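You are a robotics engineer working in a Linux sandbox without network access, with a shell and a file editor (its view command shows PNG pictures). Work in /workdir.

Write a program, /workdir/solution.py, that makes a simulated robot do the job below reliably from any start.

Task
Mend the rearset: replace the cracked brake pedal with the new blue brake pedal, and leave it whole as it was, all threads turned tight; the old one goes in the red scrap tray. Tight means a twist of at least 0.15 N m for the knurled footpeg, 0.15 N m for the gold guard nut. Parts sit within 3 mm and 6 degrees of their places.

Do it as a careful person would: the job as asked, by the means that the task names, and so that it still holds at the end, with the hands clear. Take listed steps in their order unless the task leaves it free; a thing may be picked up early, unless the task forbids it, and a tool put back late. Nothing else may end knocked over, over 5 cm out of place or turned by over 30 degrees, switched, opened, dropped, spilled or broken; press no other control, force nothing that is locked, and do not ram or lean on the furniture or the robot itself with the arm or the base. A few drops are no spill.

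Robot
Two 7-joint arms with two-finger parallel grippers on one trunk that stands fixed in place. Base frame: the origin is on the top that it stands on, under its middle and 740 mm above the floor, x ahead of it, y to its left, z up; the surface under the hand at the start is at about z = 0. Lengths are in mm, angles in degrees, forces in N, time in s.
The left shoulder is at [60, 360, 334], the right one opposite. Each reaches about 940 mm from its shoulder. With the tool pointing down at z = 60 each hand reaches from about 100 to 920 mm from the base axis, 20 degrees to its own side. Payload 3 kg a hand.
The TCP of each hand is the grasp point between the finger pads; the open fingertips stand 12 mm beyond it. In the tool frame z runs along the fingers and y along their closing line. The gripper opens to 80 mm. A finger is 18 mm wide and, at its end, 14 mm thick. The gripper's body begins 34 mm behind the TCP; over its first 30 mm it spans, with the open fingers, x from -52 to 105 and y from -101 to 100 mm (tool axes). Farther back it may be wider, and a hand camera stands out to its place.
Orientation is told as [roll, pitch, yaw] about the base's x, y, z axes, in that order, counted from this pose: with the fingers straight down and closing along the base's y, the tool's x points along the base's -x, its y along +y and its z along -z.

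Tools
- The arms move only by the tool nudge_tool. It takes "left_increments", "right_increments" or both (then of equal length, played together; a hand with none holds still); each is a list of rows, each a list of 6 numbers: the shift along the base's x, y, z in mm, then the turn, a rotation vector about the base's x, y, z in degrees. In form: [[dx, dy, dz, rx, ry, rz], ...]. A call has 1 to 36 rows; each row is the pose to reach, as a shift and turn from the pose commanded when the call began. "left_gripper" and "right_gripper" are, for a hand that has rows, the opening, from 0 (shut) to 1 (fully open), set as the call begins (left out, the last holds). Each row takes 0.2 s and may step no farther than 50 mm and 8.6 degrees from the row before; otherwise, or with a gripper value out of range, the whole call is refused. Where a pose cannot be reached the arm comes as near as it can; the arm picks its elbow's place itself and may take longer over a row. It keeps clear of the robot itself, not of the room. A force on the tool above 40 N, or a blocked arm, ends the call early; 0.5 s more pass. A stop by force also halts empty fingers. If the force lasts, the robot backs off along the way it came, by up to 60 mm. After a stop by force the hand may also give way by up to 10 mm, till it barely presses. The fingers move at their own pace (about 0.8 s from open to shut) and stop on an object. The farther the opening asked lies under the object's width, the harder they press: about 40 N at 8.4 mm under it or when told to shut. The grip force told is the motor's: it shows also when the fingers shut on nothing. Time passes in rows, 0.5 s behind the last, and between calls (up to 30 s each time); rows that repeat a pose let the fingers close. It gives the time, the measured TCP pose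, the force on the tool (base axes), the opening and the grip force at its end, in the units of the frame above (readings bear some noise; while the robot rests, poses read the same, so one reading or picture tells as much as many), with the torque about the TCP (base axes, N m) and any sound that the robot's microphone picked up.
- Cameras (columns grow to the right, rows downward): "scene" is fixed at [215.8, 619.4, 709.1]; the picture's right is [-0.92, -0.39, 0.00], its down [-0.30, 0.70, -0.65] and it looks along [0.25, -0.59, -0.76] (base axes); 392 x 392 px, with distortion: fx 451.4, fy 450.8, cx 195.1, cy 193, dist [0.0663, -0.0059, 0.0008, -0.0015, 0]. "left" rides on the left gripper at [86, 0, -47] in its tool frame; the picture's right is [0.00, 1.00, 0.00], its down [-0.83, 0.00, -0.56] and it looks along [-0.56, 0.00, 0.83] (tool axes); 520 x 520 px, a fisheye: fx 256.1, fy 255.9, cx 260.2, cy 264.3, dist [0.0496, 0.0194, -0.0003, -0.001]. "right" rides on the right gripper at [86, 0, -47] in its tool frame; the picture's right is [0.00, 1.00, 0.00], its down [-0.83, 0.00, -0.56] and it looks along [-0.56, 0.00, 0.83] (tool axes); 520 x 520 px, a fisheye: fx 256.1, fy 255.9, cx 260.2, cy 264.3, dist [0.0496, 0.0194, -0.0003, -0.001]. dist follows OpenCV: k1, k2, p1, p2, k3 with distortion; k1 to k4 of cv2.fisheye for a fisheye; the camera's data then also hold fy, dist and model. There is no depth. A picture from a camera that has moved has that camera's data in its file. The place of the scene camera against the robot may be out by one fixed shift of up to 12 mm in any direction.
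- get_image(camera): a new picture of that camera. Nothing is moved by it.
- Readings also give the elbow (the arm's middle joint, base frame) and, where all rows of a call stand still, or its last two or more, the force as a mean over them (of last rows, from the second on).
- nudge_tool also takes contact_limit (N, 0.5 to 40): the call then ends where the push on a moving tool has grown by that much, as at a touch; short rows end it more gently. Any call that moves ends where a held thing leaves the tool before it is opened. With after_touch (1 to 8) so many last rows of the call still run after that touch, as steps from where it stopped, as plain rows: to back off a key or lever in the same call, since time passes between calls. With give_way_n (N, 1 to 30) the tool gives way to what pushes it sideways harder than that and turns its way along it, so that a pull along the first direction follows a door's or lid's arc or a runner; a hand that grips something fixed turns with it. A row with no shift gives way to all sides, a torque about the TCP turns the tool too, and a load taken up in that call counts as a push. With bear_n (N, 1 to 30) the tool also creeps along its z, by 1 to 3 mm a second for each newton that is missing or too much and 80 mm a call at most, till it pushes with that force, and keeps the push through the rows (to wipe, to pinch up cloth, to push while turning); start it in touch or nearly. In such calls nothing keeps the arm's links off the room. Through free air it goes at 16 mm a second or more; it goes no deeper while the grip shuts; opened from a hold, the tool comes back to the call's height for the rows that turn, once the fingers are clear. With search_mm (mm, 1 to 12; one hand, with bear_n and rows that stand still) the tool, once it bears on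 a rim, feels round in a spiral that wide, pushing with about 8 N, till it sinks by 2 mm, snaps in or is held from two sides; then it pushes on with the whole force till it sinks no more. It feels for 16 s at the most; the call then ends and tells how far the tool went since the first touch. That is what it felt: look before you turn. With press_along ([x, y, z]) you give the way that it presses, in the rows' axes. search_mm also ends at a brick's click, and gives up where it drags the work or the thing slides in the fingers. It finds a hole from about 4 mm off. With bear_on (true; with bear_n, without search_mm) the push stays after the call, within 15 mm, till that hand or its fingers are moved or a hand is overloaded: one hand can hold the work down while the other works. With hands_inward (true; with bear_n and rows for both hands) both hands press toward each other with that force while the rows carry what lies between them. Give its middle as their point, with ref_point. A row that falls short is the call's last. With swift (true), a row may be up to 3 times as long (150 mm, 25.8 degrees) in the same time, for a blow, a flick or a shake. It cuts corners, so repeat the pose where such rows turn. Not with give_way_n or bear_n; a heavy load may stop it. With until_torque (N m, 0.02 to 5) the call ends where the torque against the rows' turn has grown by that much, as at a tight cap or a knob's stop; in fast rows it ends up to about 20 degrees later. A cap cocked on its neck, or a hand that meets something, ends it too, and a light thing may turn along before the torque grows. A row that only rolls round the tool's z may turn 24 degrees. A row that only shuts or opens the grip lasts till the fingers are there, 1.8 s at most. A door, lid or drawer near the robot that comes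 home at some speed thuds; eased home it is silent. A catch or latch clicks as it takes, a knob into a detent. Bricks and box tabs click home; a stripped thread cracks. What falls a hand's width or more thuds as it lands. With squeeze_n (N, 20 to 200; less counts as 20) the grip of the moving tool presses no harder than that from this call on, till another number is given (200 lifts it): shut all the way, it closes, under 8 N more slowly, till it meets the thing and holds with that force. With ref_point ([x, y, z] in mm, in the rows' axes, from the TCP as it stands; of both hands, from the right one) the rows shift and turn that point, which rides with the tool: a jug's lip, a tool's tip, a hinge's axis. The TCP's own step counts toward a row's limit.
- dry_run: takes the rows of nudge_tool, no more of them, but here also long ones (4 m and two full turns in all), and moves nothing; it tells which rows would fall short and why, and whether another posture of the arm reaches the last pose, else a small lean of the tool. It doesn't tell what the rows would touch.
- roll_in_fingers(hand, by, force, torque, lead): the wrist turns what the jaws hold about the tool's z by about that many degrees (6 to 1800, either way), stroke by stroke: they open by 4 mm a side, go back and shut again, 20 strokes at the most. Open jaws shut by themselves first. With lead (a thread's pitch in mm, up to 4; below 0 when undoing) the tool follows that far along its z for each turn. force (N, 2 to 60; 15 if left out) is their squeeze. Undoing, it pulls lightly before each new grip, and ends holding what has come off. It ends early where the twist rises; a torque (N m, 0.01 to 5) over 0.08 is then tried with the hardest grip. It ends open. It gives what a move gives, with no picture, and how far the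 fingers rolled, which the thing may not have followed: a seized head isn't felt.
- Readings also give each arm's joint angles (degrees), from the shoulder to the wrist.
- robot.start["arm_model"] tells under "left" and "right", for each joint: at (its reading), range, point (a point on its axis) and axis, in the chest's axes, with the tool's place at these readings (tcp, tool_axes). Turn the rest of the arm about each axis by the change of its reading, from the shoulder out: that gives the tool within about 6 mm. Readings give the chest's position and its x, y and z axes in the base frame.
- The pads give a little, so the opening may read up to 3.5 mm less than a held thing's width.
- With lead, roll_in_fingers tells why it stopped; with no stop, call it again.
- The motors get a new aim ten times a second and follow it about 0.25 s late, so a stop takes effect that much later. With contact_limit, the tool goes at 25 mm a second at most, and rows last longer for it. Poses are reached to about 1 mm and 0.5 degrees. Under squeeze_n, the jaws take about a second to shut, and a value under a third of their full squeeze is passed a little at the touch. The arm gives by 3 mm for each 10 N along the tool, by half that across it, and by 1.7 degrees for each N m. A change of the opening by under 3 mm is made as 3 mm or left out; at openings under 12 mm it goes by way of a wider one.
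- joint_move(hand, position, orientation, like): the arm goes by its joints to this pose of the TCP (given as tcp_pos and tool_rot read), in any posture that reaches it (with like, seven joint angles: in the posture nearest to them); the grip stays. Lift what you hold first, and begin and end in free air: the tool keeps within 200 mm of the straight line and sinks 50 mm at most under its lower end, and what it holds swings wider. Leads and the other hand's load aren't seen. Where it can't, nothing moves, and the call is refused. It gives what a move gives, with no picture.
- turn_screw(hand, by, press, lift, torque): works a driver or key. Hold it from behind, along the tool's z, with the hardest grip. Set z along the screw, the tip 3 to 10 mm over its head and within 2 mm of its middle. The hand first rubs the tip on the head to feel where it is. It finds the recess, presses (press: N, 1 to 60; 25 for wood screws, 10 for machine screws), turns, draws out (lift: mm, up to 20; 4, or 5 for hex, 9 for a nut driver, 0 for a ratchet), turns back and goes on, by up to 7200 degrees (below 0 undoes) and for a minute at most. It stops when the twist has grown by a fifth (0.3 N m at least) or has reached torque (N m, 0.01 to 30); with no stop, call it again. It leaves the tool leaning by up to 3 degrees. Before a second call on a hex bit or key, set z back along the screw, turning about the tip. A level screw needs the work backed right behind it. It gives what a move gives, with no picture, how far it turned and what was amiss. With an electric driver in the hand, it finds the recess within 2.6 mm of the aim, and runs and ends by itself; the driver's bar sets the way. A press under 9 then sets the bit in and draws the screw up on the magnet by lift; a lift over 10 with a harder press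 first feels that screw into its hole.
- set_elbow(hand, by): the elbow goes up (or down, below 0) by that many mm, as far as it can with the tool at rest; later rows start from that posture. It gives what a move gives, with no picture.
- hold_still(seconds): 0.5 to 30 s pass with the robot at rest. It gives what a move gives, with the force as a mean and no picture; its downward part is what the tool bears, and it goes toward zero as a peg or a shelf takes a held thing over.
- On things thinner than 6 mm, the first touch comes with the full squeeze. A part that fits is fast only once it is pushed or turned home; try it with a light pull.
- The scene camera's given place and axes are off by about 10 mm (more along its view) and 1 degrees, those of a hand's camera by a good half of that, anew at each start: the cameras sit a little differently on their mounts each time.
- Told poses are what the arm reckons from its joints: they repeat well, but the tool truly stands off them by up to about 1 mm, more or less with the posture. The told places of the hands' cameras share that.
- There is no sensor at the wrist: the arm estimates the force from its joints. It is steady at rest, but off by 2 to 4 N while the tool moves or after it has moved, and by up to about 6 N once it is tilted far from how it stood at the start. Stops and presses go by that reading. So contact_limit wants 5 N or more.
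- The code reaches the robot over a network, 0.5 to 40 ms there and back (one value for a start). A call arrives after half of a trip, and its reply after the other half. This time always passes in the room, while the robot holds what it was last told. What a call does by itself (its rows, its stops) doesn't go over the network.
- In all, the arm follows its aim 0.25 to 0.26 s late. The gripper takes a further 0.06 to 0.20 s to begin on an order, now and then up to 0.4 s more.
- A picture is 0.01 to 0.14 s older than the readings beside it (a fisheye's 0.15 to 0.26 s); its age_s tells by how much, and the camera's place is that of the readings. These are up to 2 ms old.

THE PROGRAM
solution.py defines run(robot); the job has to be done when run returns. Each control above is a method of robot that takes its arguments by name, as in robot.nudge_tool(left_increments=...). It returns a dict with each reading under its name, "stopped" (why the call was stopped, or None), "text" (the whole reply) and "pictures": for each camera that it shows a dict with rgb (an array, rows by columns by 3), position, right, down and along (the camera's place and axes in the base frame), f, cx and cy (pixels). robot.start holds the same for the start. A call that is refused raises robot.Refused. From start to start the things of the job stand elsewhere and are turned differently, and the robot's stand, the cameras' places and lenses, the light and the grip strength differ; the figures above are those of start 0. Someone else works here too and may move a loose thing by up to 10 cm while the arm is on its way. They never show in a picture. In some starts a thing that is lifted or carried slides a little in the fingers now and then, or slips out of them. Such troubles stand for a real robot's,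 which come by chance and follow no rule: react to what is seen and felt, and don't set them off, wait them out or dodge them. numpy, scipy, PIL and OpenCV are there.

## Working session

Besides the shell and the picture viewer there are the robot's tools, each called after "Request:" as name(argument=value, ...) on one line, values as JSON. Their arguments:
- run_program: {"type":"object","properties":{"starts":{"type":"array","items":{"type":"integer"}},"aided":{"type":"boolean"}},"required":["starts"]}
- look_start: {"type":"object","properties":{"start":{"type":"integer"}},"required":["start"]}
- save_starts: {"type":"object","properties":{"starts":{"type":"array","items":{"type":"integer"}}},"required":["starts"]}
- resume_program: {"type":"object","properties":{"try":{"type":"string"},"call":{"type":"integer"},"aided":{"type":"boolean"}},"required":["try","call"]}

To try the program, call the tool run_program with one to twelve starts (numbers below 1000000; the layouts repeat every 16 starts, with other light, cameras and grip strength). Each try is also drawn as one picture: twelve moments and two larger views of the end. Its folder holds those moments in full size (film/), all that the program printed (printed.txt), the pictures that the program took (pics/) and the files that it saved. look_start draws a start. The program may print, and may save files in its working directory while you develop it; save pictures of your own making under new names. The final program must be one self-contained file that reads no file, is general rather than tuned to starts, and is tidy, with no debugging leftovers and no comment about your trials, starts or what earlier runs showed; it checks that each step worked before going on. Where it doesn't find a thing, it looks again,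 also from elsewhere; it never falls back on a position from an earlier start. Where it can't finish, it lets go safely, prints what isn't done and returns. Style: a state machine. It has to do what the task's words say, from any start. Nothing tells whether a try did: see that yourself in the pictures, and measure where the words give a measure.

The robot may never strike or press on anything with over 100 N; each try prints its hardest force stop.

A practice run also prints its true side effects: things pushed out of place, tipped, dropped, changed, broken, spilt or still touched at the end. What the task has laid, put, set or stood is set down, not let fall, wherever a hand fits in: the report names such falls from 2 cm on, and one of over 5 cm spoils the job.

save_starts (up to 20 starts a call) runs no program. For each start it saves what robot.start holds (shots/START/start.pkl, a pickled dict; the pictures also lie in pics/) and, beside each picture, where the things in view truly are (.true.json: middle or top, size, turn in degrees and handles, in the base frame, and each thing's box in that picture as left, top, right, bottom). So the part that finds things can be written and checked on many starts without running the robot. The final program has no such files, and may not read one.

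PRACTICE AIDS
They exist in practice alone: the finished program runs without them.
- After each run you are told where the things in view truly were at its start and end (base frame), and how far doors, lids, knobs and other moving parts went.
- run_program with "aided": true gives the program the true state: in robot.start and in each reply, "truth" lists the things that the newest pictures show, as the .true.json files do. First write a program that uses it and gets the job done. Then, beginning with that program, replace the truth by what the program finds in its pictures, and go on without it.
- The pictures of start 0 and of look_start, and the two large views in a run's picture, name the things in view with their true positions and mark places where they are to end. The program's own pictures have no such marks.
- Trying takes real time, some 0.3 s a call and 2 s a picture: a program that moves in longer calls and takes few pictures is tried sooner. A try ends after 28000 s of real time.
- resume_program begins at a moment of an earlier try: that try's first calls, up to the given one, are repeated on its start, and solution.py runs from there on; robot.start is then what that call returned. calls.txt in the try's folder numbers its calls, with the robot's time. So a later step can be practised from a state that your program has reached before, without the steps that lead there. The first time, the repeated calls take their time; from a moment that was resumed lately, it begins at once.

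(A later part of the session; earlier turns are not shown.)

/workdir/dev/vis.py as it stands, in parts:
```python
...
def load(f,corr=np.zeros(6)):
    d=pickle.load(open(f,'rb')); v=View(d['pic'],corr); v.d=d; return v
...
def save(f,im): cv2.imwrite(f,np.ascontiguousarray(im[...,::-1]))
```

View /tmp/m.png

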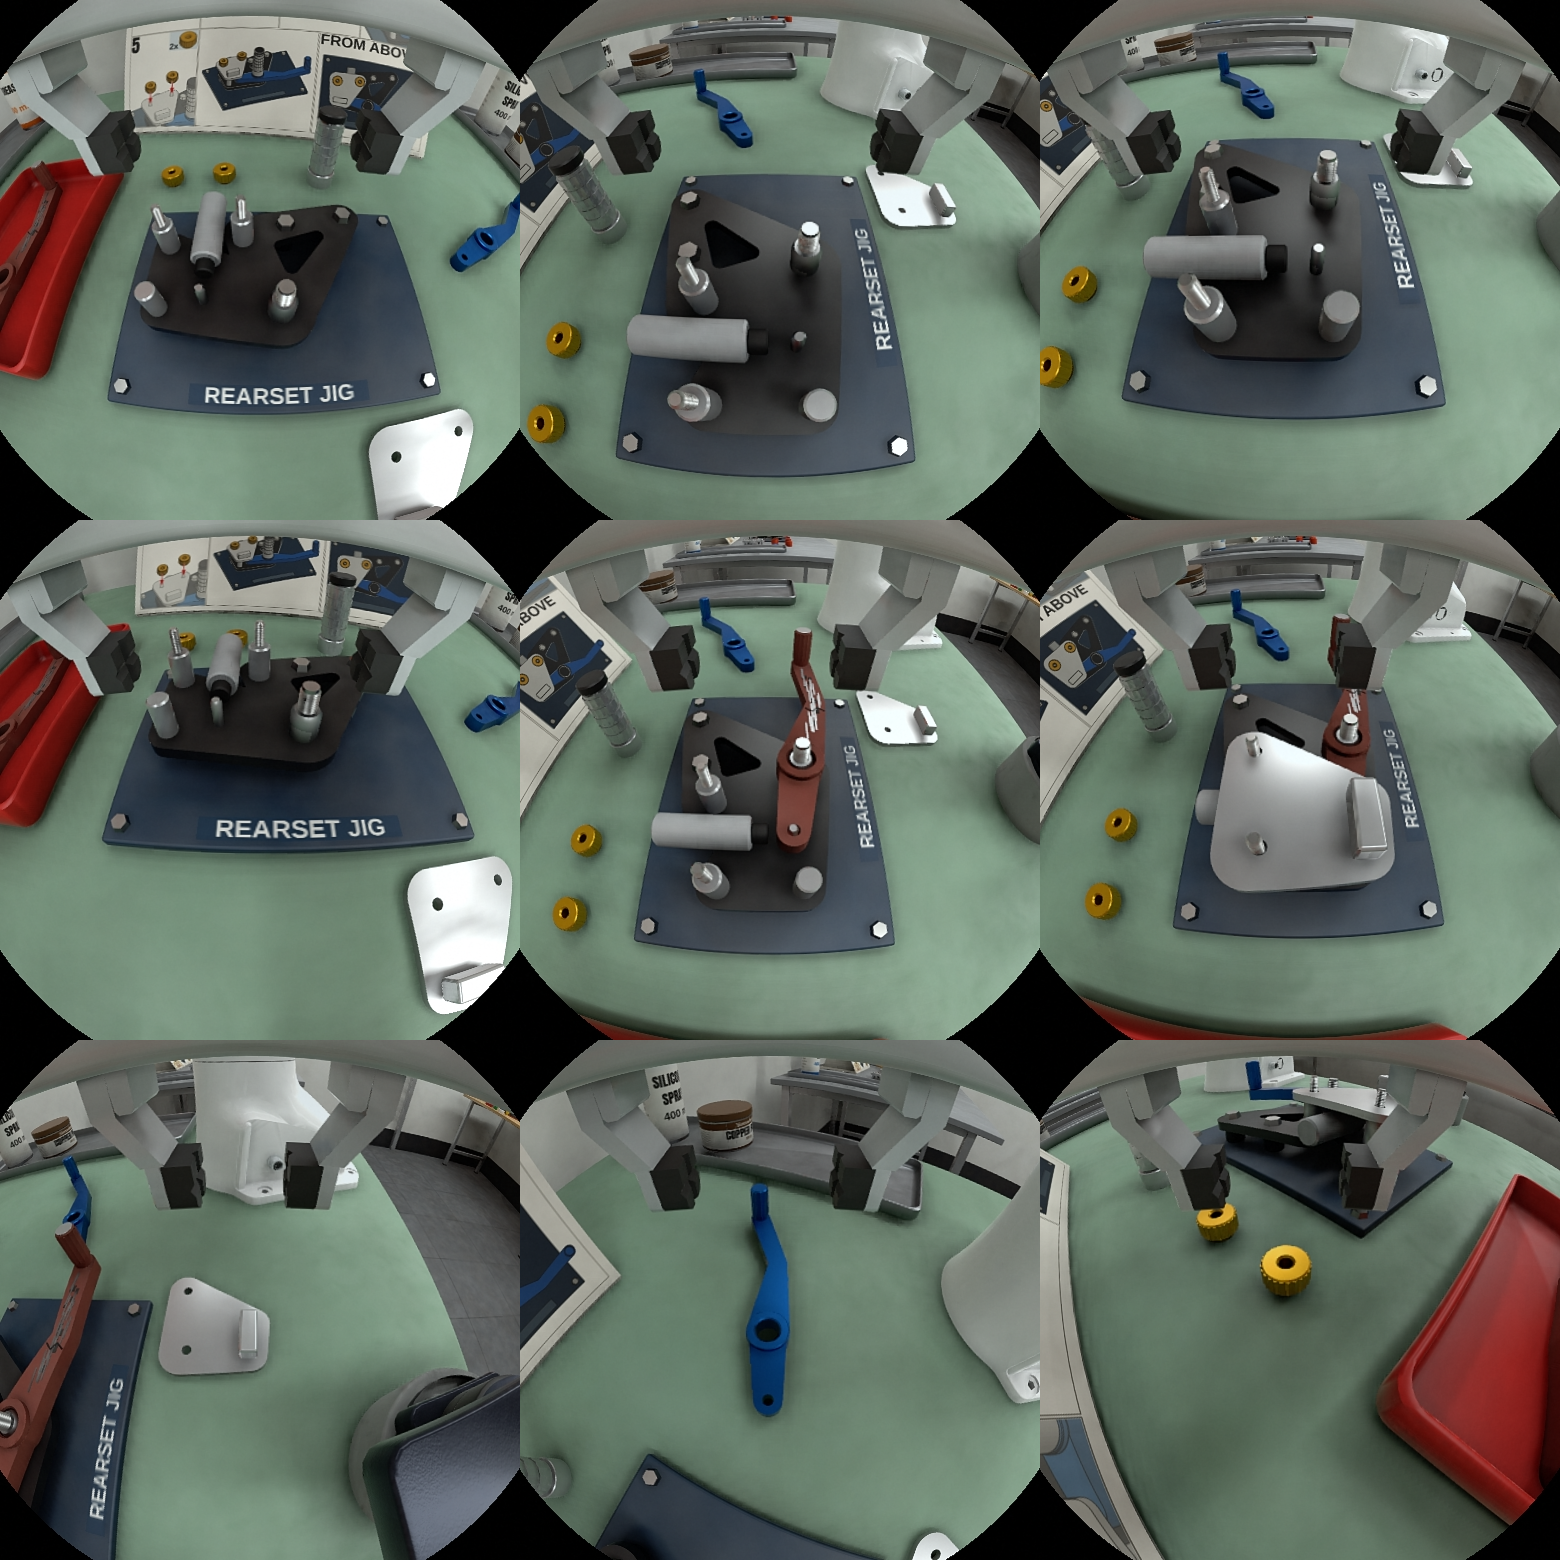

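```bash
cd /workdir; cat > dev/motion.py <<'E'
import math, pickle, time
import numpy as np
from scipy.spatial.transform import Rotation
np.set_printoptions(suppress=True, linewidth=200)
TOOL_DOWN = np.diag([-1.0, 1.0, -1.0])
def attitude(yaw, pitch=0.0):
    return Rotation.from_euler("xyz", [0, pitch, yaw], degrees=True)
def wrap(a): return (a + 180.0) % 360.0 - 180.0
def turn(yaw):
    return attitude(yaw).as_matrix()
class Arm:
    def __init__(s, robot, name):
        s.robot, s.name = robot, name
        s.side = 1 if name == "left" else -1
        s.shoulder = np.array([60.0, 360.0 * s.side])
        s.read(robot.start); s.resync()
    def polar(s, p):
        d = np.asarray(p[:2], float) - s.shoulder
        return math.hypot(*d), math.degrees(math.atan2(d[1], d[0]))
    def read(s, r):
        s.r = r
        s.pos = np.array(r[s.name + "_tcp_pos"], float)
        e = r[s.name + "_tool_rot"]; s.e = e
        s.rot = Rotation.from_euler("xyz", e, degrees=True)
        s.j = r[s.name + "_joint angles"]
        g = s.polar(s.pos)[1] + s.side * s.j[6]
        s.yaw = g + wrap(e[2] - g)
        s.opening = r[s.name + "_opening"]
        s.force = np.array(r[s.name + "_force"], float)
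        return r
    def resync(s):
        s.aim, s.aim_rot, s.aim_yaw, s.aim_pitch = s.pos.copy(), s.rot, s.yaw, s.e[1]
    def follow(s, poses, opening=None, **kw):
        rows = [[*map(float, np.asarray(p) - s.aim), *map(float, (attitude(y, t) * s.aim_rot.inv()).as_rotvec(degrees=True))] for p, y, t in poses]
        kw[s.name + "_increments"] = rows
        if opening is not None: kw[s.name + "_gripper"] = opening / 80
        r = s.read(s.robot.nudge_tool(**kw))
        if r["stopped"] or "bear_n" in kw or any("out of reach" in k for k in r): s.resync()
        else:
            p, y, t = poses[-1]
            s.aim, s.aim_rot, s.aim_yaw, s.aim_pitch = np.array(p, float), attitude(y, t), y, t
        return r
    def yaw_for(s, p, yaw):
        mid = s.polar(p)[1] - 45 * s.side
        return mid + wrap(yaw - mid)
    def margin(s, p, yaw):
        return 164 - abs(wrap(yaw - (s.polar(p)[1] - 45 * s.side)))
    def go(s, p, yaw=None, pitch=0.0, opening=None, step=40, **kw):
        p = np.asarray(p, float)
        yaw = s.aim_yaw if yaw is None else s.yaw_for(p, yaw)
        a = np.r_[s.polar(s.aim), s.aim[2], s.aim_yaw, s.aim_pitch]; b = np.r_[s.polar(p), p[2], yaw, pitch]
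        d = b - a
        n = max(1, math.ceil(math.hypot(d[0], math.radians(d[1]) * max(a[0], b[0]), d[2]) / step), math.ceil(math.hypot(d[3], d[4]) / 8))
        poses = []
        for k in range(1, n + 1):
            r, az, z, y, t = a + d * k / n
            poses.append((np.r_[s.shoulder + r * np.array([math.cos(math.radians(az)), math.sin(math.radians(az))]), z], y, t))
        while poses:
            part, poses = poses[:21], poses[21:]
            r = s.follow(part + ([] if poses else part[-1:]), opening, **kw)
            if r["stopped"]: break
        if np.linalg.norm(s.pos - p) > 3 and "contact_limit" not in kw: s.show("MISS %s" % p)
        return r
    def show(s, tag=""):
        r = s.r; h = s.name
        print(tag, r["time_s"], s.pos, np.round([s.e[0], s.e[1], s.yaw], 1), "F", r[h + "_force"], "T", r[h + "_torque"], "op", s.opening, r[h + "_gripper_force"], "j", np.round(s.j).astype(int), (r["stopped"] or "")[:60])
        skip = ("stopped", "text", "time_s", "truth", "pictures", "chest", "left_", "right_", "arm_model")
        ex = {k: v for k, v in r.items() if not k.startswith(skip) and "joints allow" not in k}
        if ex: print("     ", ex)
    def snap(s, name):
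        r = s.robot.get_image(camera=s.name)
        pickle.dump({"pic": r["pictures"][s.name], "pos": s.pos, "rot": s.rot.as_matrix(), "truth": r.get("truth"), "open": s.opening, "j": s.j, "arm": s.name}, open(name + ".pkl", "wb"))
        s.truth = r.get("truth")
        return r
    def rest(s):
        s.go(np.r_[s.aim[:2], 430]); s.go([429, 618 * s.side, 430], 35 * s.side)
E
cat dev/motion.py > solution.py; cat >> solution.py <<'E'
def run(robot):
    t0=time.time()
    L=Arm(robot,'left'); R=Arm(robot,'right')
    R.rest(); R.show('rest')
    L.go(np.r_[L.aim[:2],400]); L.go([300,0,400],0); L.go([300,0,330],0); L.snap('Ls0'); L.show()
    peg=[t for t in L.truth if 'footpeg' in t['name']][0]
    o=np.r_[peg['centre'][:2],0]; jy=peg['yaw']; Rj=turn(jy)
    L.go([310,-260,300],-45); L.snap('Ls1'); L.show()
    L.go([330,50,280],0); L.go([330,50,280],-180); L.snap('Ls2'); L.show()
    for A in (L,R):
        if A is R:
            L.rest(); R.go([300,0,430],0); R.go([300,0,330],0); R.snap('Rs0'); R.show()
        c=o+Rj@[-15,22,0]
        yaws=sorted(A.yaw_for(c,jy+d) for d in (0,90,180,270))
        if A is R: yaws=yaws
        for k,y in enumerate(yaws):
            mid=A.polar(c)[1]-45*A.side; y=float(np.clip(y,mid-140,mid+140))
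            p=c+turn(y)@[20,0,0]; p[2]=160
            r,az=A.polar(p)
            if r<330: p[:2]=A.shoulder+(p[:2]-A.shoulder)*330/r
            A.go(np.r_[p[:2],max(160,A.aim[2])],y); A.go(p,y); A.snap(A.name[0].upper()+'c%d'%k); A.show('c%d'%k)
        y=yaws[1]+45
        for k,(dx,z,t) in enumerate([(40,165,30),(-10,230,0)]):
            p=c+turn(y)@[dx,0,0]; p[2]=z; r,az=A.polar(p)
            if r<350: p[:2]=A.shoulder+(p[:2]-A.shoulder)*350/r
            A.go(p,y,t); A.snap(A.name[0].upper()+'c%d'%(k+4)); A.show('c%d'%(k+4))
    print('real',time.time()-t0,t0)
E
```

```text
(no output)
```

Request:
run_program(starts=[1,4,7,9,10,15], aided=true)

```text
start 1: the program ran to its end; ended at 76 s after 50 calls; force stops 0; side effects: none; picture: runs/011_start1/film.png
truly, at the start (base frame, mm): blue brake pedal middle [152.0, -222.0, 23.0], turned 4.0 degrees; heel guard middle [262.0, 86.0, 64.0], turned -98.0 degrees; knurled footpeg middle [228.0, 39.0, 87.0], turned -98.0 degrees; gold guard nut middle [284.0, 106.0, 66.0], turned -98.0 degrees; gold guard nut middle [283.0, 56.0, 66.0], turned -98.0 degrees; cracked brake pedal middle [219.0, 1.0, 53.0], turned -98.0 degrees; red scrap tray top [320.0, 269.0, 4.0], turned -98.0 degrees; awning degreaser can middle [685.0, 461.0, 107.0], turned -98.0 degrees; steel drip pan middle [511.0, 485.0, 10.0], turned -98.0 degrees; rearset leaflet middle [584.0, 71.0, 133.0], turned -96.0 degrees; awning silicone spray can middle [555.0, -490.0, 107.0], turned -98.0 degrees; red scrap tray middle [320.0, 269.0, 15.0], turned -98.0 degrees; awning copper paste tin middle [435.0, -479.0, 34.0], turned -98.0 degrees
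truly, at the end (base frame, mm): blue brake pedal middle [152.0, -222.0, 23.0], turned 4.0 degrees; heel guard middle [262.0, 86.0, 64.0], turned -98.0 degrees; knurled footpeg middle [228.0, 39.0, 87.0], turned -98.0 degrees; gold guard nut middle [284.0, 106.0, 66.0], turned -98.0 degrees; gold guard nut middle [283.0, 56.0, 66.0], turned -98.0 degrees; cracked brake pedal middle [219.0, 1.0, 53.0], turned -98.0 degrees; red scrap tray top [320.0, 269.0, 4.0], turned -98.0 degrees; red scrap tray middle [320.0, 269.0, 15.0], turned -98.0 degrees; rearset leaflet middle [584.0, 71.0, 133.0], turned -96.0 degrees; awning degreaser can middle [685.0, 461.0, 107.0], turned -98.0 degrees
rest 4.8 [ 428.6 -618.3  429.9] [  0.2  -0.2 -34.9] F [-0.6, 2.6, 0.2] T [-0.15, -0.1, 0.11] op 80.0 0.0 j [-11 -22 -20 125  -8  75   6] 
 10.2 [299.5  -0.2 330. ] [ 0.  0. -0.] F [-0.9, -0.3, 0.7] T [0.04, -0.12, -0.08] op 80.0 0.0 j [ 19 -24  35 140  15  62  44] 
 12.4 [ 310.1 -259.5  299.3] [  0.2   0.1 -45. ] F [-0.4, 0.3, 1.2] T [-0.11, -0.12, 0.02] op 80.0 0.0 j [ 33  29  42  92 -21  68  35] 
 20.8 [330.   49.3 279.6] [   0.     0.  -180.1] F [-0.3, -0.1, 0.4] T [-0.04, -0.1, -0.07] op 80.0 0.1 j [  43  -20    6  148    2   52 -133] 
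c0 24.4 [242.4  68.  160.2] [  -0.1    0.  -243.3] F [0.0, -1.0, 1.6] T [0.18, -0.04, -0.06] op 80.0 0.0 j [  58  -16    0  166    0   30 -185] 
c1 27.6 [231.6  53.8 159.8] [  -0.2    0.1 -188. ] F [-0.9, -1.1, 1.3] T [0.09, -0.13, -0.02] op 80.0 0.1 j [  51  -14   11  165    5   30 -131] 
c2 31.6 [249.1  31.  159.6] [ -0.1   0.  -98. ] F [0.2, -0.3, 1.2] T [0.0, -0.1, -0.04] op 80.0 0.2 j [ 38 -10  24 160   8  30 -44] 
c3 35.7 [271.8  48.3 160. ] [-0.2 -0.1 -7.9] F [-1.1, 0.2, 1.1] T [0.03, -0.23, -0.07] op 80.0 0.0 j [ 25 -12  33 160  13  30  39] 
c4 40.1 [219.4  26.  164.4] [   0.    30.1 -143. ] F [-2.0, 1.0, -0.2] T [0.05, -0.17, -0.13] op 80.0 0.1 j [ 38  -7  37 154 -32  48 -44] 
c5 41.6 [259.5  56.7 230. ] [   0.2   -0.2 -143.1] F [-1.0, -1.7, 0.3] T [0.18, -0.17, -0.05] op 80.0 0.1 j [ 46 -24  11 160   7  44 -91] 
 55.7 [300.4  -0.4 329.6] [0.  0.  0.1] F [-0.8, -0.4, 1.0] T [0.06, 0.01, 0.07] op 80.0 0.0 j [ 26 -22  29 140  12  61  46] 
c0 58.5 [271.8  47.5 159.9] [ 0.   0.  -7.7] F [-0.4, 0.2, 1.2] T [-0.04, -0.03, 0.14] op 80.0 0.1 j [ 22   3  40 145  -4  33  73] 
c1 62.6 [254.7  70.6 160.2] [-0.1  0.1 81.9] F [0.7, -0.3, -1.3] T [0.05, 0.06, 0.02] op 80.0 0.1 j [ 19   6  46 142  -8  34 -10] 
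c2 66.7 [232.2  53.8 159.7] [  0.1   0.  171.9] F [0.6, 1.0, -2.2] T [-0.06, 0.06, -0.01] op 80.0 0.0 j [  14    1   53  147   -2   32 -103] 
c3 70.5 [245.1  32.  160.1] [  0.1   0.  250. ] F [-0.2, 1.7, -0.1] T [-0.17, 0.15, -0.13] op 80.0 0.1 j [  15   -2   50  150    3   31 -187] 
c4 74.4 [227.7  82.5 165.3] [ -0.1  30.1 126.9] F [-0.4, 1.5, -0.2] T [-0.16, -0.02, 0.12] op 80.0 0.0 j [ 25  21  54 126 -41  71 -22] 
c5 76.0 [257.7  42.5 230.5] [  0.1   0.  127.2] F [-1.0, 1.6, -0.9] T [-0.14, -0.05, 0.01] op 80.0 0.1 j [ 11 -14  54 144  16  45 -75] 
real 87.93288779258728 1798982563.057982

start 4: the program ran to its end; ended at 75 s after 49 calls; force stops 0; side effects: none; picture: runs/011_start4/film.png
truly, at the start (base frame, mm): blue brake pedal middle [417.0, -222.0, 23.0], turned -100.0 degrees; heel guard middle [270.0, -49.0, 64.0], turned -81.0 degrees; knurled footpeg middle [252.0, -103.0, 87.0], turned -81.0 degrees; gold guard nut middle [285.0, -23.0, 66.0], turned -81.0 degrees; gold guard nut middle [299.0, -71.0, 66.0], turned -81.0 degrees; cracked brake pedal middle [254.0, -142.0, 53.0], turned -81.0 degrees; red scrap tray top [271.0, 143.0, 4.0], turned -81.0 degrees; awning copper paste tin middle [603.0, -536.0, 34.0], turned -81.0 degrees; awning silicone spray can middle [720.0, -512.0, 107.0], turned -81.0 degrees; steel drip pan middle [548.0, -541.0, 10.0], turned -81.0 degrees; awning degreaser can middle [562.0, 435.0, 107.0], turned -81.0 degrees; rearset leaflet middle [613.0, -118.0, 133.0], turned -78.0 degrees
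truly, at the end (base frame, mm): blue brake pedal middle [417.0, -222.0, 23.0], turned -100.0 degrees; heel guard middle [270.0, -49.0, 64.0], turned -81.0 degrees; knurled footpeg middle [252.0, -103.0, 87.0], turned -81.0 degrees; gold guard nut middle [285.0, -23.0, 66.0], turned -81.0 degrees; gold guard nut middle [299.0, -71.0, 66.0], turned -81.0 degrees; cracked brake pedal middle [254.0, -142.0, 53.0], turned -81.0 degrees; red scrap tray top [271.0, 143.0, 4.0], turned -81.0 degrees; red scrap tray middle [271.0, 143.0, 15.0], turned -81.0 degrees; rearset leaflet middle [613.0, -118.0, 133.0], turned -78.0 degrees; awning degreaser can middle [562.0, 435.0, 107.0], turned -81.0 degrees
rest 3.5 [ 428.5 -619.   430. ] [  0.1  -0.1 -35. ] F [0.0, 0.2, 0.6] T [-0.05, 0.09, -0.04] op 79.9 0.1 j [-21 -20 -12 125  -4  75   4] 
 8.9 [300.2   0.4 330. ] [-0.1  0.   0.1] F [-0.3, 0.6, 0.3] T [0.09, 0.1, 0.13] op 79.9 0.2 j [ 31 -22  24 140  10  60  48] 
 11.0 [ 310.  -260.4  299.7] [  0.   -0.2 -45.1] F [-0.4, 1.3, 1.1] T [-0.13, 0.09, 0.01] op 79.9 0.0 j [ 42  26  32  92 -15  66  32] 
 19.5 [329.8  49.6 279.7] [  -0.2    0.  -180.1] F [0.1, 1.3, -0.1] T [-0.05, 0.2, -0.04] op 79.9 0.1 j [  52  -20   -3  148   -2   52 -130] 
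c0 23.4 [264.7 -66.1 160.2] [  -0.2    0.1 -249.5] F [0.6, 1.1, 0.3] T [0.07, 0.03, -0.03] op 79.9 0.0 j [  65    4   -1  143    0   33 -185] 
c1 27.1 [251.3 -88.  159.5] [   0.     0.1 -171.2] F [-0.3, 1.7, 1.3] T [-0.07, 0.04, 0.1] op 79.9 0.0 j [  75    6   -8  140    2   34 -105] 
c2 31.2 [ 275.  -105.   159.5] [ -0.3   0.  -81.1] F [-0.7, 2.3, 0.5] T [-0.09, 0.09, 0.05] op 79.9 0.1 j [ 78  10 -13 135   4  36 -19] 
c3 35.3 [291.4 -82.  160. ] [ 0.  -0.2  8.8] F [-0.3, 0.1, 0.6] T [-0.03, 0.19, 0.03] op 79.9 0.1 j [ 86   8 -24 138   6  35  67] 
c4 39.7 [ 247.9 -117.2  165. ] [  -0.4   30.  -126. ] F [0.6, 1.0, 1.2] T [0.05, 0.07, -0.07] op 79.9 0.0 j [ 87  18 -12 120 -21  64 -38] 
c5 41.3 [277.7 -76.1 230.2] [   0.1   -0.2 -126.1] F [-1.7, 0.6, -0.2] T [-0.14, -0.14, -0.11] op 79.9 0.1 j [ 77  -2 -13 138   0  44 -62] 
 53.8 [299.8   0.1 329.5] [ 0.  -0.1 -0.1] F [-1.3, -0.6, 1.5] T [0.04, -0.21, 0.05] op 79.9 0.1 j [ 15 -26  39 140  18  62  42] 
c0 57.5 [286.5 -98.6 160.1] [ -0.1  -0.1 -42.6] F [-1.6, 0.8, 1.5] T [-0.16, -0.14, 0.11] op 79.9 0.0 j [  6 -21  50 164  30  34  71] 
c1 60.6 [291.  -81.6 159.9] [-0.2  0.   9. ] F [-0.2, -0.6, -0.3] T [-0.03, -0.03, 0.06] op 79.9 0.1 j [ 13 -16  42 162  20  31  27] 
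c2 64.8 [268.  -65.2 159.8] [ 0.1  0.  98.9] F [-0.6, -1.7, 0.2] T [0.16, 0.0, 0.06] op 79.9 0.0 j [ 30 -14  27 163  13  30 -53] 
c3 68.9 [251.6 -88.6 159.7] [ -0.1   0.1 189. ] F [-0.7, 0.1, 1.9] T [-0.05, 0.03, 0.05] op 79.9 0.1 j [  44  -18   12  168    8   30 -140] 
c4 73.3 [294.7 -53.  165.4] [-0.1 30.2 53.8] F [-1.2, -0.2, -1.2] T [-0.06, -0.12, 0.2] op 79.9 0.0 j [ 14   7  39 136  -5  68   3] 
c5 74.8 [273.1 -82.4 230.4] [ 0.  -0.1 54. ] F [0.1, -0.3, 1.2] T [0.02, 0.04, 0.0] op 79.9 0.0 j [ 20 -31  36 161  24  48 -20] 
real 79.08360290527344 1798982563.4451797

start 7: the program ran to its end; ended at 76 s after 50 calls; force stops 0; side effects: none; picture: runs/011_start7/film.png
truly, at the start (base frame, mm): blue brake pedal middle [348.0, -87.0, 23.0], turned 64.0 degrees; heel guard middle [210.0, 42.0, 64.0], turned -96.0 degrees; knurled footpeg middle [178.0, -6.0, 87.0], turned -96.0 degrees; gold guard nut middle [231.0, 63.0, 66.0], turned -96.0 degrees; gold guard nut middle [232.0, 13.0, 66.0], turned -96.0 degrees; cracked brake pedal middle [169.0, -43.0, 53.0], turned -96.0 degrees; red scrap tray top [263.0, 227.0, 4.0], turned -96.0 degrees; rearset leaflet middle [531.0, -67.0, 133.0], turned -99.0 degrees; awning degreaser can middle [621.0, 430.0, 107.0], turned -96.0 degrees; steel drip pan middle [447.0, 449.0, 10.0], turned -96.0 degrees; awning silicone spray can middle [520.0, -524.0, 107.0], turned -96.0 degrees; red scrap tray middle [263.0, 227.0, 15.0], turned -96.0 degrees
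truly, at the end (base frame, mm): blue brake pedal middle [348.0, -87.0, 23.0], turned 64.0 degrees; heel guard middle [210.0, 42.0, 64.0], turned -96.0 degrees; knurled footpeg middle [178.0, -6.0, 87.0], turned -96.0 degrees; gold guard nut middle [231.0, 63.0, 66.0], turned -96.0 degrees; gold guard nut middle [232.0, 13.0, 66.0], turned -96.0 degrees; cracked brake pedal middle [169.0, -43.0, 53.0], turned -96.0 degrees; red scrap tray top [263.0, 227.0, 4.0], turned -96.0 degrees; red scrap tray middle [263.0, 227.0, 15.0], turned -96.0 degrees; rearset leaflet middle [531.0, -67.0, 133.0], turned -99.0 degrees; awning degreaser can middle [621.0, 430.0, 107.0], turned -96.0 degrees
rest 4.8 [ 428.5 -617.8  429.4] [  0.   -0.1 -35. ] F [-1.0, 1.6, -1.1] T [-0.05, -0.03, -0.09] op 80.0 0.0 j [-11 -22 -21 125  -8  75   7] 
 9.6 [299.6  -0.  330.6] [0.  0.1 0. ] F [0.2, -0.2, -2.3] T [-0.08, -0.04, 0.09] op 80.0 0.0 j [ 16 -25  38 139  17  62  43] 
 11.8 [ 310.3 -259.7  299.6] [  0.1   0.  -45.1] F [1.6, -1.6, -3.1] T [0.07, 0.07, 0.03] op 80.0 0.0 j [ 31  30  45  92 -22  68  36] 
 20.2 [329.9  49.6 280.3] [   0.     0.1 -180.1] F [2.0, -1.6, -2.0] T [0.07, 0.22, 0.12] op 80.0 0.0 j [  41  -20    8  148    3   52 -134] 
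c0 24.4 [195.5  25.7 160.2] [   0.2    0.  -253.3] F [1.2, -0.9, -2.1] T [-0.03, 0.26, 0.1] op 80.0 0.1 j [  61  -13    8  163    4   30 -188] 
c1 27.9 [181.8   8.5 160.1] [   0.     0.  -186.2] F [2.3, 1.0, -0.8] T [-0.07, 0.34, 0.0] op 80.0 0.0 j [  53  -11   19  161    7   30 -121] 
c2 32.0 [200.  -13.2 159.7] [ -0.2   0.  -96.2] F [1.2, -1.3, -2.7] T [0.01, 0.22, 0.06] op 80.0 0.0 j [ 41  -7  30 156   8  31 -32] 
c3 36.1 [221.    4.3 160.1] [ 0.   0.1 -6.1] F [-0.6, -1.8, -2.0] T [-0.03, -0.17, 0.02] op 80.0 0.1 j [ 30 -10  37 158  12  31  51] 
c4 40.4 [170.2 -18.1 164.6] [  -0.1   30.  -141.2] F [1.0, -1.9, -2.2] T [0.23, -0.02, 0.1] op 80.0 0.0 j [ 42   0  41 146 -31  56 -36] 
c5 42.0 [209.   13.1 230. ] [   0.2    0.2 -141.1] F [0.2, -0.7, -3.6] T [-0.06, -0.05, -0.18] op 80.0 0.1 j [ 47 -22  22 157  11  44 -82] 
 55.3 [299.6   0.2 329.9] [ 0.1  0.1 -0.2] F [-1.7, 0.1, 0.9] T [-0.2, -0.01, 0.03] op 80.0 0.0 j [ 26 -22  29 140  12  61  47] 
c0 58.4 [221.5   4.8 159.7] [ 0.  0. -6.] F [-0.1, 1.4, 0.9] T [-0.23, 0.01, -0.04] op 80.0 0.0 j [ 25  -9  44 156  12  31  64] 
c1 62.5 [203.5  26.5 159.8] [ 0.   0.2 83.7] F [0.5, -0.7, -2.0] T [-0.07, 0.12, -0.06] op 80.0 0.1 j [ 34  -5  36 154   6  31 -18] 
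c2 66.6 [181.3   8.8 159.9] [ -0.2   0.1 173.9] F [0.1, 0.8, -0.7] T [-0.08, 0.1, -0.07] op 80.0 0.0 j [  46   -9   28  158    8   30 -108] 
c3 70.3 [195.9 -12.4 159.6] [  0.1   0.  253.7] F [-2.3, 0.2, -0.8] T [-0.01, -0.15, -0.07] op 80.0 0.1 j [  55  -11   15  161    5   30 -189] 
c4 74.5 [176.1  37.5 164.2] [ -0.2  30.  128.8] F [-0.6, 0.8, 1.3] T [-0.16, 0.03, -0.06] op 80.0 0.0 j [ 19  11  63 138 -34  65 -23] 
c5 76.1 [207.8  -0.8 229.8] [ -0.1   0.2 129.1] F [-2.6, -0.7, -2.1] T [-0.09, -0.19, -0.09] op 80.0 0.0 j [ 29 -24  41 155  21  46 -77] 
real 88.18473815917969 1798982576.2433906

start 9: the program ran to its end; ended at 74 s after 50 calls; force stops 0; side effects: none; picture: runs/011_start9/film.png
truly, at the start (base frame, mm): blue brake pedal middle [258.0, -330.0, 23.0], turned 71.0 degrees; heel guard middle [214.0, -89.0, 64.0], turned -102.0 degrees; knurled footpeg middle [176.0, -133.0, 87.0], turned -102.0 degrees; gold guard nut middle [237.0, -70.0, 66.0], turned -102.0 degrees; gold guard nut middle [232.0, -120.0, 66.0], turned -102.0 degrees; cracked brake pedal middle [164.0, -170.0, 53.0], turned -102.0 degrees; red scrap tray top [285.0, 90.0, 4.0], turned -102.0 degrees; awning silicone spray can middle [464.0, -684.0, 107.0], turned -102.0 degrees; awning copper paste tin middle [345.0, -664.0, 34.0], turned -102.0 degrees; steel drip pan middle [292.0, -648.0, 10.0], turned -102.0 degrees; rearset leaflet middle [503.0, -305.0, 133.0], turned -98.0 degrees; red scrap tray middle [285.0, 90.0, 15.0], turned -102.0 degrees; awning degreaser can middle [662.0, 255.0, 107.0], turned -102.0 degrees
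truly, at the end (base frame, mm): blue brake pedal middle [258.0, -330.0, 23.0], turned 71.0 degrees; heel guard middle [214.0, -89.0, 64.0], turned -102.0 degrees; knurled footpeg middle [176.0, -133.0, 87.0], turned -102.0 degrees; gold guard nut middle [237.0, -70.0, 66.0], turned -102.0 degrees; gold guard nut middle [232.0, -120.0, 66.0], turned -102.0 degrees; cracked brake pedal middle [164.0, -170.0, 53.0], turned -102.0 degrees; red scrap tray top [285.0, 90.0, 4.0], turned -102.0 degrees; red scrap tray middle [285.0, 90.0, 15.0], turned -102.0 degrees; rearset leaflet middle [503.0, -305.0, 133.0], turned -98.0 degrees
j [ 49  24  23  92 -10  66  29] 
 17.7 [330.   49.7 280.1] [  -0.1    0.2 -179.9] F [-1.6, 0.2, 0.3] T [-0.05, -0.27, 0.12] op 79.9 0.0 j [  63  -20  -14  148   -6   52 -126] 
c0 21.8 [ 197.  -103.3  160.2] [  -0.1   -0.2 -258.6] F [-0.4, 1.1, 1.0] T [-0.31, -0.1, 0.0] op 79.9 0.0 j [  80    6   -7  140    1   34 -186] 
c1 25.2 [ 180.4 -119.   159.5] [   0.     0.1 -191.8] F [-0.2, 1.2, 1.7] T [-0.23, -0.08, 0.08] op 79.9 0.0 j [  90    7  -14  139    3   34 -118] 
c2 29.3 [ 196.4 -142.3  160.3] [  -0.2    0.1 -102.2] F [-0.5, 0.9, 2.1] T [-0.19, -0.07, -0.02] op 79.9 0.0 j [ 97  12 -22 133   8  37 -33] 
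c3 33.4 [ 220.2 -127.4  159.9] [  0.1  -0.1 -12. ] F [-0.6, -0.9, 0.1] T [0.08, -0.1, 0.06] op 79.9 0.1 j [106  12 -34 134  11  36  52] 
MISS [ 167.09109986 -144.68740459  165.        ] 36.5 [ 184.1 -139.6  163.3] [   0.4   20.4 -103.5] F [1.0, 0.2, 0.7] T [-0.16, 0.04, 0.19] op 79.9 0.1 j [ 99  19 -21 120  -3  61 -24] 
      {'left hand out of reach, approached as far as the arm can': 'row 13 (row 13: the arm would meet the other arm; short by 2.0 mm and 6.0 degrees)'}
c4 36.5 [ 184.1 -139.6  163.3] [   0.4   20.4 -103.5] F [1.0, 0.2, 0.7] T [-0.16, 0.04, 0.19] op 79.9 0.1 j [ 99  19 -21 120  -3  61 -24] 
      {'left hand out of reach, approached as far as the arm can': 'row 13 (row 13: the arm would meet the other arm; short by 2.0 mm and 6.0 degrees)'}
c5 38.6 [ 209.4 -117.2  230.2] [  -0.2   -0.2 -146.9] F [-1.9, -0.6, 2.0] T [0.04, -0.24, 0.13] op 79.9 0.1 j [ 92   0 -19 135   0  45 -74] 
 53.6 [300.2   0.1 330.2] [ 0.  0. -0.] F [-0.3, 1.0, 3.7] T [-0.19, 0.12, 0.09] op 79.9 0.0 j [ 22 -23  32 140  14  61  45] 
c0 56.6 [247.2 -88.  160.5] [  0.2   0.  -12. ] F [0.5, -2.4, 1.2] T [0.19, 0.15, 0.06] op 79.9 0.0 j [ 25 -21  36 168  24  32  51] 
c1 60.7 [222.3 -72.7 160.3] [ 0.1  0.  77.9] F [0.6, -0.7, 1.1] T [0.21, 0.17, 0.07] op 79.9 0.0 j [ 43 -19  21 168  14  30 -27] 
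c2 64.7 [208.1 -65.  160.6] [  0.1   0.2 168.1] F [0.9, -2.7, 1.9] T [0.38, 0.29, -0.01] op 79.9 0.1 j [  59  -18    6  168    3   30 -107] 
c3 68.4 [230.  -77.3 160.1] [  0.    0.2 244.3] F [0.1, -0.9, 0.6] T [0.0, 0.05, 0.0] op 79.9 0.1 j [  69  -18  -12  168   -7   30 -180] 
c4 72.3 [200.4 -39.7 165.4] [ -0.2  30.3 122.9] F [1.5, -1.5, 0.0] T [-0.1, 0.19, -0.05] op 79.9 0.2 j [ 28  -7  48 151 -20  56 -33] 
c5 73.9 [248.5 -64.6 229.8] [ -0.2   0.  123. ] F [-1.1, -1.4, 0.7] T [0.07, -0.23, -0.01] op 79.9 0.0 j [ 38 -28  21 162  14  45 -76] 
real 80.67880034446716 1798982562.5965505

start 10: the program ran to its end; ended at 77 s after 50 calls; force stops 0; side effects: none; picture: runs/011_start10/film.png
truly, at the start (base frame, mm): blue brake pedal middle [332.0, -225.0, 23.0], turned 96.0 degrees; heel guard middle [265.0, 115.0, 64.0], turned -92.0 degrees; knurled footpeg middle [235.0, 65.0, 87.0], turned -92.0 degrees; gold guard nut middle [284.0, 137.0, 66.0], turned -92.0 degrees; gold guard nut middle [288.0, 87.0, 66.0], turned -92.0 degrees; cracked brake pedal middle [229.0, 27.0, 53.0], turned -92.0 degrees; red scrap tray top [305.0, 302.0, 4.0], turned -92.0 degrees; rearset leaflet middle [577.0, -32.0, 133.0], turned -97.0 degrees; red scrap tray middle [305.0, 302.0, 15.0], turned -92.0 degrees; awning degreaser can middle [649.0, 528.0, 107.0], turned -92.0 degrees; steel drip pan middle [474.0, 536.0, 10.0], turned -92.0 degrees; awning silicone spray can middle [610.0, -431.0, 107.0], turned -92.0 degrees
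truly, at the end (base frame, mm): blue brake pedal middle [332.0, -225.0, 23.0], turned 96.0 degrees; heel guard middle [265.0, 115.0, 64.0], turned -92.0 degrees; knurled footpeg middle [235.0, 65.0, 87.0], turned -92.0 degrees; gold guard nut middle [284.0, 137.0, 66.0], turned -92.0 degrees; gold guard nut middle [288.0, 87.0, 66.0], turned -92.0 degrees; cracked brake pedal middle [229.0, 27.0, 53.0], turned -92.0 degrees; red scrap tray top [305.0, 302.0, 4.0], turned -92.0 degrees; red scrap tray middle [305.0, 302.0, 15.0], turned -92.0 degrees; rearset leaflet middle [577.0, -32.0, 133.0], turned -97.0 degrees; awning degreaser can middle [649.0, 528.0, 107.0], turned -92.0 degrees; steel drip pan middle [474.0, 536.0, 10.0], turned -92.0 degrees
0 [ 428.4 -618.3  429.8] [  0.1  -0.1 -34.8] F [1.6, -0.5, -2.8] T [-0.02, 0.14, 0.04] op 80.0 0.0 j [ -2 -23 -28 125 -11  76   9] 
 11.0 [300.2  -0.1 330.3] [ 0.  -0.1  0.1] F [1.1, 1.1, 0.9] T [-0.06, 0.0, -0.19] op 80.0 0.1 j [ 17 -25  36 139  16  62  43] 
 13.2 [ 310.  -260.6  299.2] [  0.    0.1 -44.9] F [1.8, 2.1, 0.2] T [-0.13, 0.12, -0.14] op 80.0 0.0 j [ 32  30  44  91 -22  68  36] 
 21.6 [330.   49.3 279.8] [   0.     0.2 -179.9] F [2.9, 0.9, 0.0] T [-0.09, 0.21, -0.13] op 80.0 0.0 j [  42  -20    7  148    3   52 -133] 
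c0 25.4 [251.2  91.6 160.1] [  -0.1    0.  -239.9] F [2.5, -0.2, 1.7] T [0.01, 0.17, -0.04] op 80.0 0.1 j [  55  -18    0  168   -1   30 -185] 
c1 28.6 [237.5  79.6 160. ] [  -0.2    0.  -182. ] F [2.7, 1.4, 1.2] T [-0.24, 0.28, -0.04] op 80.0 0.0 j [  48  -18   12  168    7   30 -129] 
c2 32.8 [256.6  58.8 159.8] [ -0.1  -0.2 -92. ] F [1.1, 1.1, 0.5] T [-0.02, 0.16, -0.11] op 80.0 0.0 j [ 30 -14  30 163  14  30 -45] 
c3 36.9 [277.7  77.6 159.9] [ 0.1  0.  -2. ] F [0.7, 1.7, 1.9] T [-0.22, -0.04, -0.15] op 80.0 0.1 j [ 15 -17  42 163  22  32  35] 
c4 41.2 [228.2  52.  164.8] [   0.    30.  -137.1] F [0.5, 1.7, 1.5] T [-0.02, 0.15, -0.26] op 80.0 0.0 j [ 29 -11  44 156 -27  48 -45] 
c5 42.8 [269.5  79.5 229.8] [   0.1   -0.1 -137.3] F [1.2, 1.1, 0.3] T [-0.06, 0.14, -0.18] op 80.0 0.0 j [ 41 -27  14 162   9  45 -91] 
 56.1 [299.8  -0.5 329.7] [0.2 0.  0.1] F [1.2, 0.8, -1.3] T [-0.04, -0.09, 0.04] op 80.0 0.0 j [ 32 -22  23 140  10  60  49] 
c0 59.2 [276.8  78.9 160.1] [-0.1  0.  -1.9] F [1.5, -0.1, 0.6] T [-0.02, 0.08, 0.22] op 80.0 0.1 j [ 32   8  31 139  -7  34  71] 
c1 63.3 [258.1  99.5 159.9] [-0.1  0.1 88. ] F [3.0, 0.8, -0.9] T [-0.11, 0.26, 0.03] op 80.0 0.1 j [ 25  11  40 137 -12  36 -13] 
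c2 67.4 [236.9  80.  159.8] [  0.    0.1 178.1] F [0.8, 0.1, -0.7] T [-0.05, 0.01, 0.0] op 80.0 0.0 j [  13    8   54  142  -12   34 -102] 
c3 71.1 [250.7  60.2 159.6] [  0.2   0.  250.8] F [-1.2, -0.8, 0.3] T [0.11, -0.21, -0.06] op 80.0 0.0 j [   4    6   61  145  -10   33 -178] 
c4 74.9 [230.2 106.6 164.2] [  0.2  29.1 136.8] F [1.0, -0.9, 2.3] T [0.2, 0.02, 0.18] op 80.0 0.0 j [ 36  19  43 125 -41  66 -32] 
      {'right hand out of reach, approached as far as the arm can': 'row 16 (row 16: the arm would meet the other arm; short by 2.0 mm and 4.0 degrees)'}
c5 76.5 [264.6  72.2 230.7] [ -0.1   0.1 132.7] F [-1.9, 0.4, -2.9] T [-0.05, -0.36, 0.08] op 80.0 0.0 j [ 20  -5  45 139   5  44 -72] 
real 80.72317266464233 1798982563.236784

start 15: the program ran to its end; ended at 78 s after 50 calls; force stops 0; side effects: none; picture: runs/011_start15/film.png
truly, at the start (base frame, mm): blue brake pedal middle [215.0, -221.0, 23.0], turned -88.0 degrees; heel guard middle [229.0, 93.0, 64.0], turned -90.0 degrees; knurled footpeg middle [202.0, 42.0, 87.0], turned -90.0 degrees; gold guard nut middle [248.0, 116.0, 66.0], turned -90.0 degrees; gold guard nut middle [254.0, 66.0, 66.0], turned -90.0 degrees; cracked brake pedal middle [198.0, 4.0, 53.0], turned -90.0 degrees; red scrap tray top [261.0, 282.0, 4.0], turned -90.0 degrees; awning silicone spray can middle [599.0, -436.0, 107.0], turned -90.0 degrees; awning degreaser can middle [595.0, 524.0, 107.0], turned -90.0 degrees; steel drip pan middle [420.0, 523.0, 10.0], turned -90.0 degrees; awning copper paste tin middle [479.0, -442.0, 34.0], turned -90.0 degrees; steel drip pan middle [424.0, -437.0, 10.0], turned -90.0 degrees; red scrap tray middle [261.0, 282.0, 15.0], turned -90.0 degrees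; rearset leaflet middle [539.0, -3.0, 133.0], turned -78.0 degrees
truly, at the end (base frame, mm): blue brake pedal middle [215.0, -221.0, 23.0], turned -88.0 degrees; heel guard middle [229.0, 93.0, 64.0], turned -90.0 degrees; knurled footpeg middle [202.0, 42.0, 87.0], turned -90.0 degrees; gold guard nut middle [248.0, 116.0, 66.0], turned -90.0 degrees; gold guard nut middle [254.0, 66.0, 66.0], turned -90.0 degrees; cracked brake pedal middle [198.0, 4.0, 53.0], turned -90.0 degrees; red scrap tray top [261.0, 282.0, 4.0], turned -90.0 degrees; red scrap tray middle [261.0, 282.0, 15.0], turned -90.0 degrees; rearset leaflet middle [539.0, -3.0, 133.0], turned -78.0 degrees; awning degreaser can middle [595.0, 524.0, 107.0], turned -90.0 degrees; steel drip pan middle [420.0, 523.0, 10.0], turned -90.0 degrees
rest 4.7 [ 429.1 -617.8  430. ] [  0.    0.  -35.2] F [1.2, 0.6, 0.0] T [-0.03, 0.02, 0.21] op 79.9 0.1 j [-17 -21 -16 125  -6  75   5] 
 10.7 [300.    0.1 330.3] [0. 0. 0.] F [-0.8, 3.7, -1.0] T [-0.44, 0.0, -0.05] op 79.9 0.2 j [ 17 -24  36 139  16  62  43] 
 12.9 [ 309.6 -260.3  299.1] [  0.    0.1 -45.1] F [-1.2, 2.2, -0.8] T [-0.32, 0.09, -0.13] op 79.9 0.0 j [ 32  30  44  92 -22  68  36] 
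 21.3 [330.2  49.7 279.7] [   0.     0.  -180.1] F [1.2, 1.1, -0.3] T [-0.16, 0.13, -0.03] op 79.9 0.1 j [  42  -20    7  148    3   52 -133] 
c0 25.2 [218.4  70.3 159.8] [   0.1   -0.2 -246.7] F [-0.3, 1.5, 0.0] T [-0.15, -0.09, -0.08] op 79.9 0.0 j [  60  -18    2  168    1   30 -186] 
c1 28.8 [204.2  56.7 159.8] [  -0.2   -0.1 -180.1] F [1.0, 3.0, 0.0] T [-0.29, 0.06, -0.08] op 79.9 0.0 j [  49  -18   18  167   11   30 -123] 
c2 32.9 [224.1  36.5 159.5] [ -0.1   0.2 -90.2] F [-1.0, 1.3, 0.8] T [-0.24, -0.02, -0.14] op 79.9 0.1 j [ 33 -14  34 162  15  31 -38] 
c3 37.0 [244.1  57.4 159.5] [-0.2  0.2 -0.1] F [0.2, 0.8, 0.7] T [-0.07, 0.0, 0.0] op 79.9 0.0 j [ 17 -19  47 163  26  32  40] 
c4 41.4 [195.4  28.7 165. ] [  -0.1   29.9 -135. ] F [0.1, 1.1, -0.5] T [-0.2, 0.06, 0.01] op 79.9 0.0 j [ 30  -8  48 153 -24  52 -40] 
c5 43.0 [235.1  56.8 229.7] [   0.2    0.  -134.8] F [-0.7, 2.7, -0.2] T [-0.31, -0.07, -0.17] op 79.9 0.1 j [ 42 -28  19 162  12  45 -84] 
 56.1 [299.6   0.4 330.4] [0.1 0.  0. ] F [0.5, 1.3, -1.1] T [-0.13, 0.02, 0.18] op 79.9 0.0 j [ 20 -24  34 140  15  62  44] 
c0 59.2 [244.   57.2 160.7] [0.1 0.  0. ] F [0.1, -0.4, 0.7] T [0.11, -0.15, 0.09] op 79.9 0.0 j [ 17   3  49 146  -4  32  69] 
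c1 63.3 [224.4  76.9 159.8] [ 0.   0.2 89.9] F [-0.1, 0.2, 1.6] T [-0.04, -0.02, 0.02] op 79.9 0.1 j [ 14   6  54 143  -9  34 -14] 
c2 67.5 [204.3  57.2 159.5] [  0.    0.2 179.9] F [-0.1, 3.0, -1.7] T [-0.28, -0.13, 0.11] op 79.9 0.1 j [   9    0   62  148    0   32 -109] 
c3 71.2 [218.2  38.3 159.7] [  0.2   0.  253.7] F [0.1, 2.3, 0.1] T [-0.27, -0.1, 0.05] op 79.9 0.1 j [   8   -4   61  151    7   31 -190] 
c4 76.0 [195.6  85.1 165.1] [  0.1  30.2 135. ] F [-0.5, 0.4, -0.5] T [-0.11, -0.17, 0.1] op 79.9 0.0 j [ 40  15  42 130 -37  65 -29] 
c5 77.5 [231.3  49.7 230.5] [ -0.1  -0.2 134.9] F [0.2, 0.9, 0.1] T [-0.12, -0.06, 0.07] op 79.9 0.1 j [ 31 -11  36 146  10  44 -75] 
real 88.0382809638977 1798982577.6715896
```

```bash
cd /workdir; ls runs; tail -n 1 runs/01[1-6]*/printed.txt; cat runs/014*/printed.txt runs/016*/printed.txt
```

```text
002_start0
003_start0
004_start0
005_start0
006_start0
007_start0
008_start0
009_start0
010_start0
011_start1
011_start10
011_start15
011_start4
011_start7
011_start9
==> runs/011_start1/printed.txt <==
real 87.93288779258728 1798982563.057982

==> runs/011_start10/printed.txt <==
real 80.72317266464233 1798982563.236784

==> runs/011_start15/printed.txt <==
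real 88.0382809638977 1798982577.6715896

==> runs/011_start4/printed.txt <==
real 79.08360290527344 1798982563.4451797

==> runs/011_start7/printed.txt <==
real 88.18473815917969 1798982576.2433906

==> runs/011_start9/printed.txt <==
real 80.67880034446716 1798982562.5965505cat: 'runs/014*/printed.txt': No such file or directory
cat: 'runs/016*/printed.txt': No such file or directory
```

```bash
cd /workdir; cat > dev/pm.py <<'E'
import sys,pickle
from PIL import Image
# usage: pm.py out cols scale pkl...
out,cols,scale=sys.argv[1],int(sys.argv[2]),float(sys.argv[3])
ims=[Image.fromarray(pickle.load(open(f,'rb'))['pic']['rgb']).rotate(180) for f in sys.argv[4:]]
ims=[i.resize((int(i.width*scale),int(i.height*scale)),Image.LANCZOS) for i in ims]
w=max(i.width for i in ims);h=max(i.height for i in ims)
im=Image.new('RGB',(w*cols,h*((len(ims)+cols-1)//cols)))
for k,i in enumerate(ims): im.paste(i,(w*(k%cols),h*(k//cols)))
im.save(out)
E
python3 dev/pm.py /tmp/m.png 4 0.75 runs/011_start{1,7,10,15}/{Ls0,Ls2,Lc0,Rc1}.pkl; ls runs/011_start1 runs/011_start1/pics | head -40
```

```text
runs/011_start1:
Lc0.pkl
Lc1.pkl
Lc2.pkl
Lc3.pkl
Lc4.pkl
Lc5.pkl
Ls0.pkl
Ls1.pkl
Ls2.pkl
Rc0.pkl
Rc1.pkl
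Rc2.pkl
Rc3.pkl
Rc4.pkl
Rc5.pkl
Rs0.pkl
calls.txt
film
film.png
pics
printed.txt
solution.py

runs/011_start1/pics:
000_left.json
000_left.png
000_right.json
000_right.png
000_scene.json
000_scene.png
007_left.json
007_left.png
010_left.json
010_left.png
015_left.json
015_left.png
018_left.json
018_left.png
022_left.json
```

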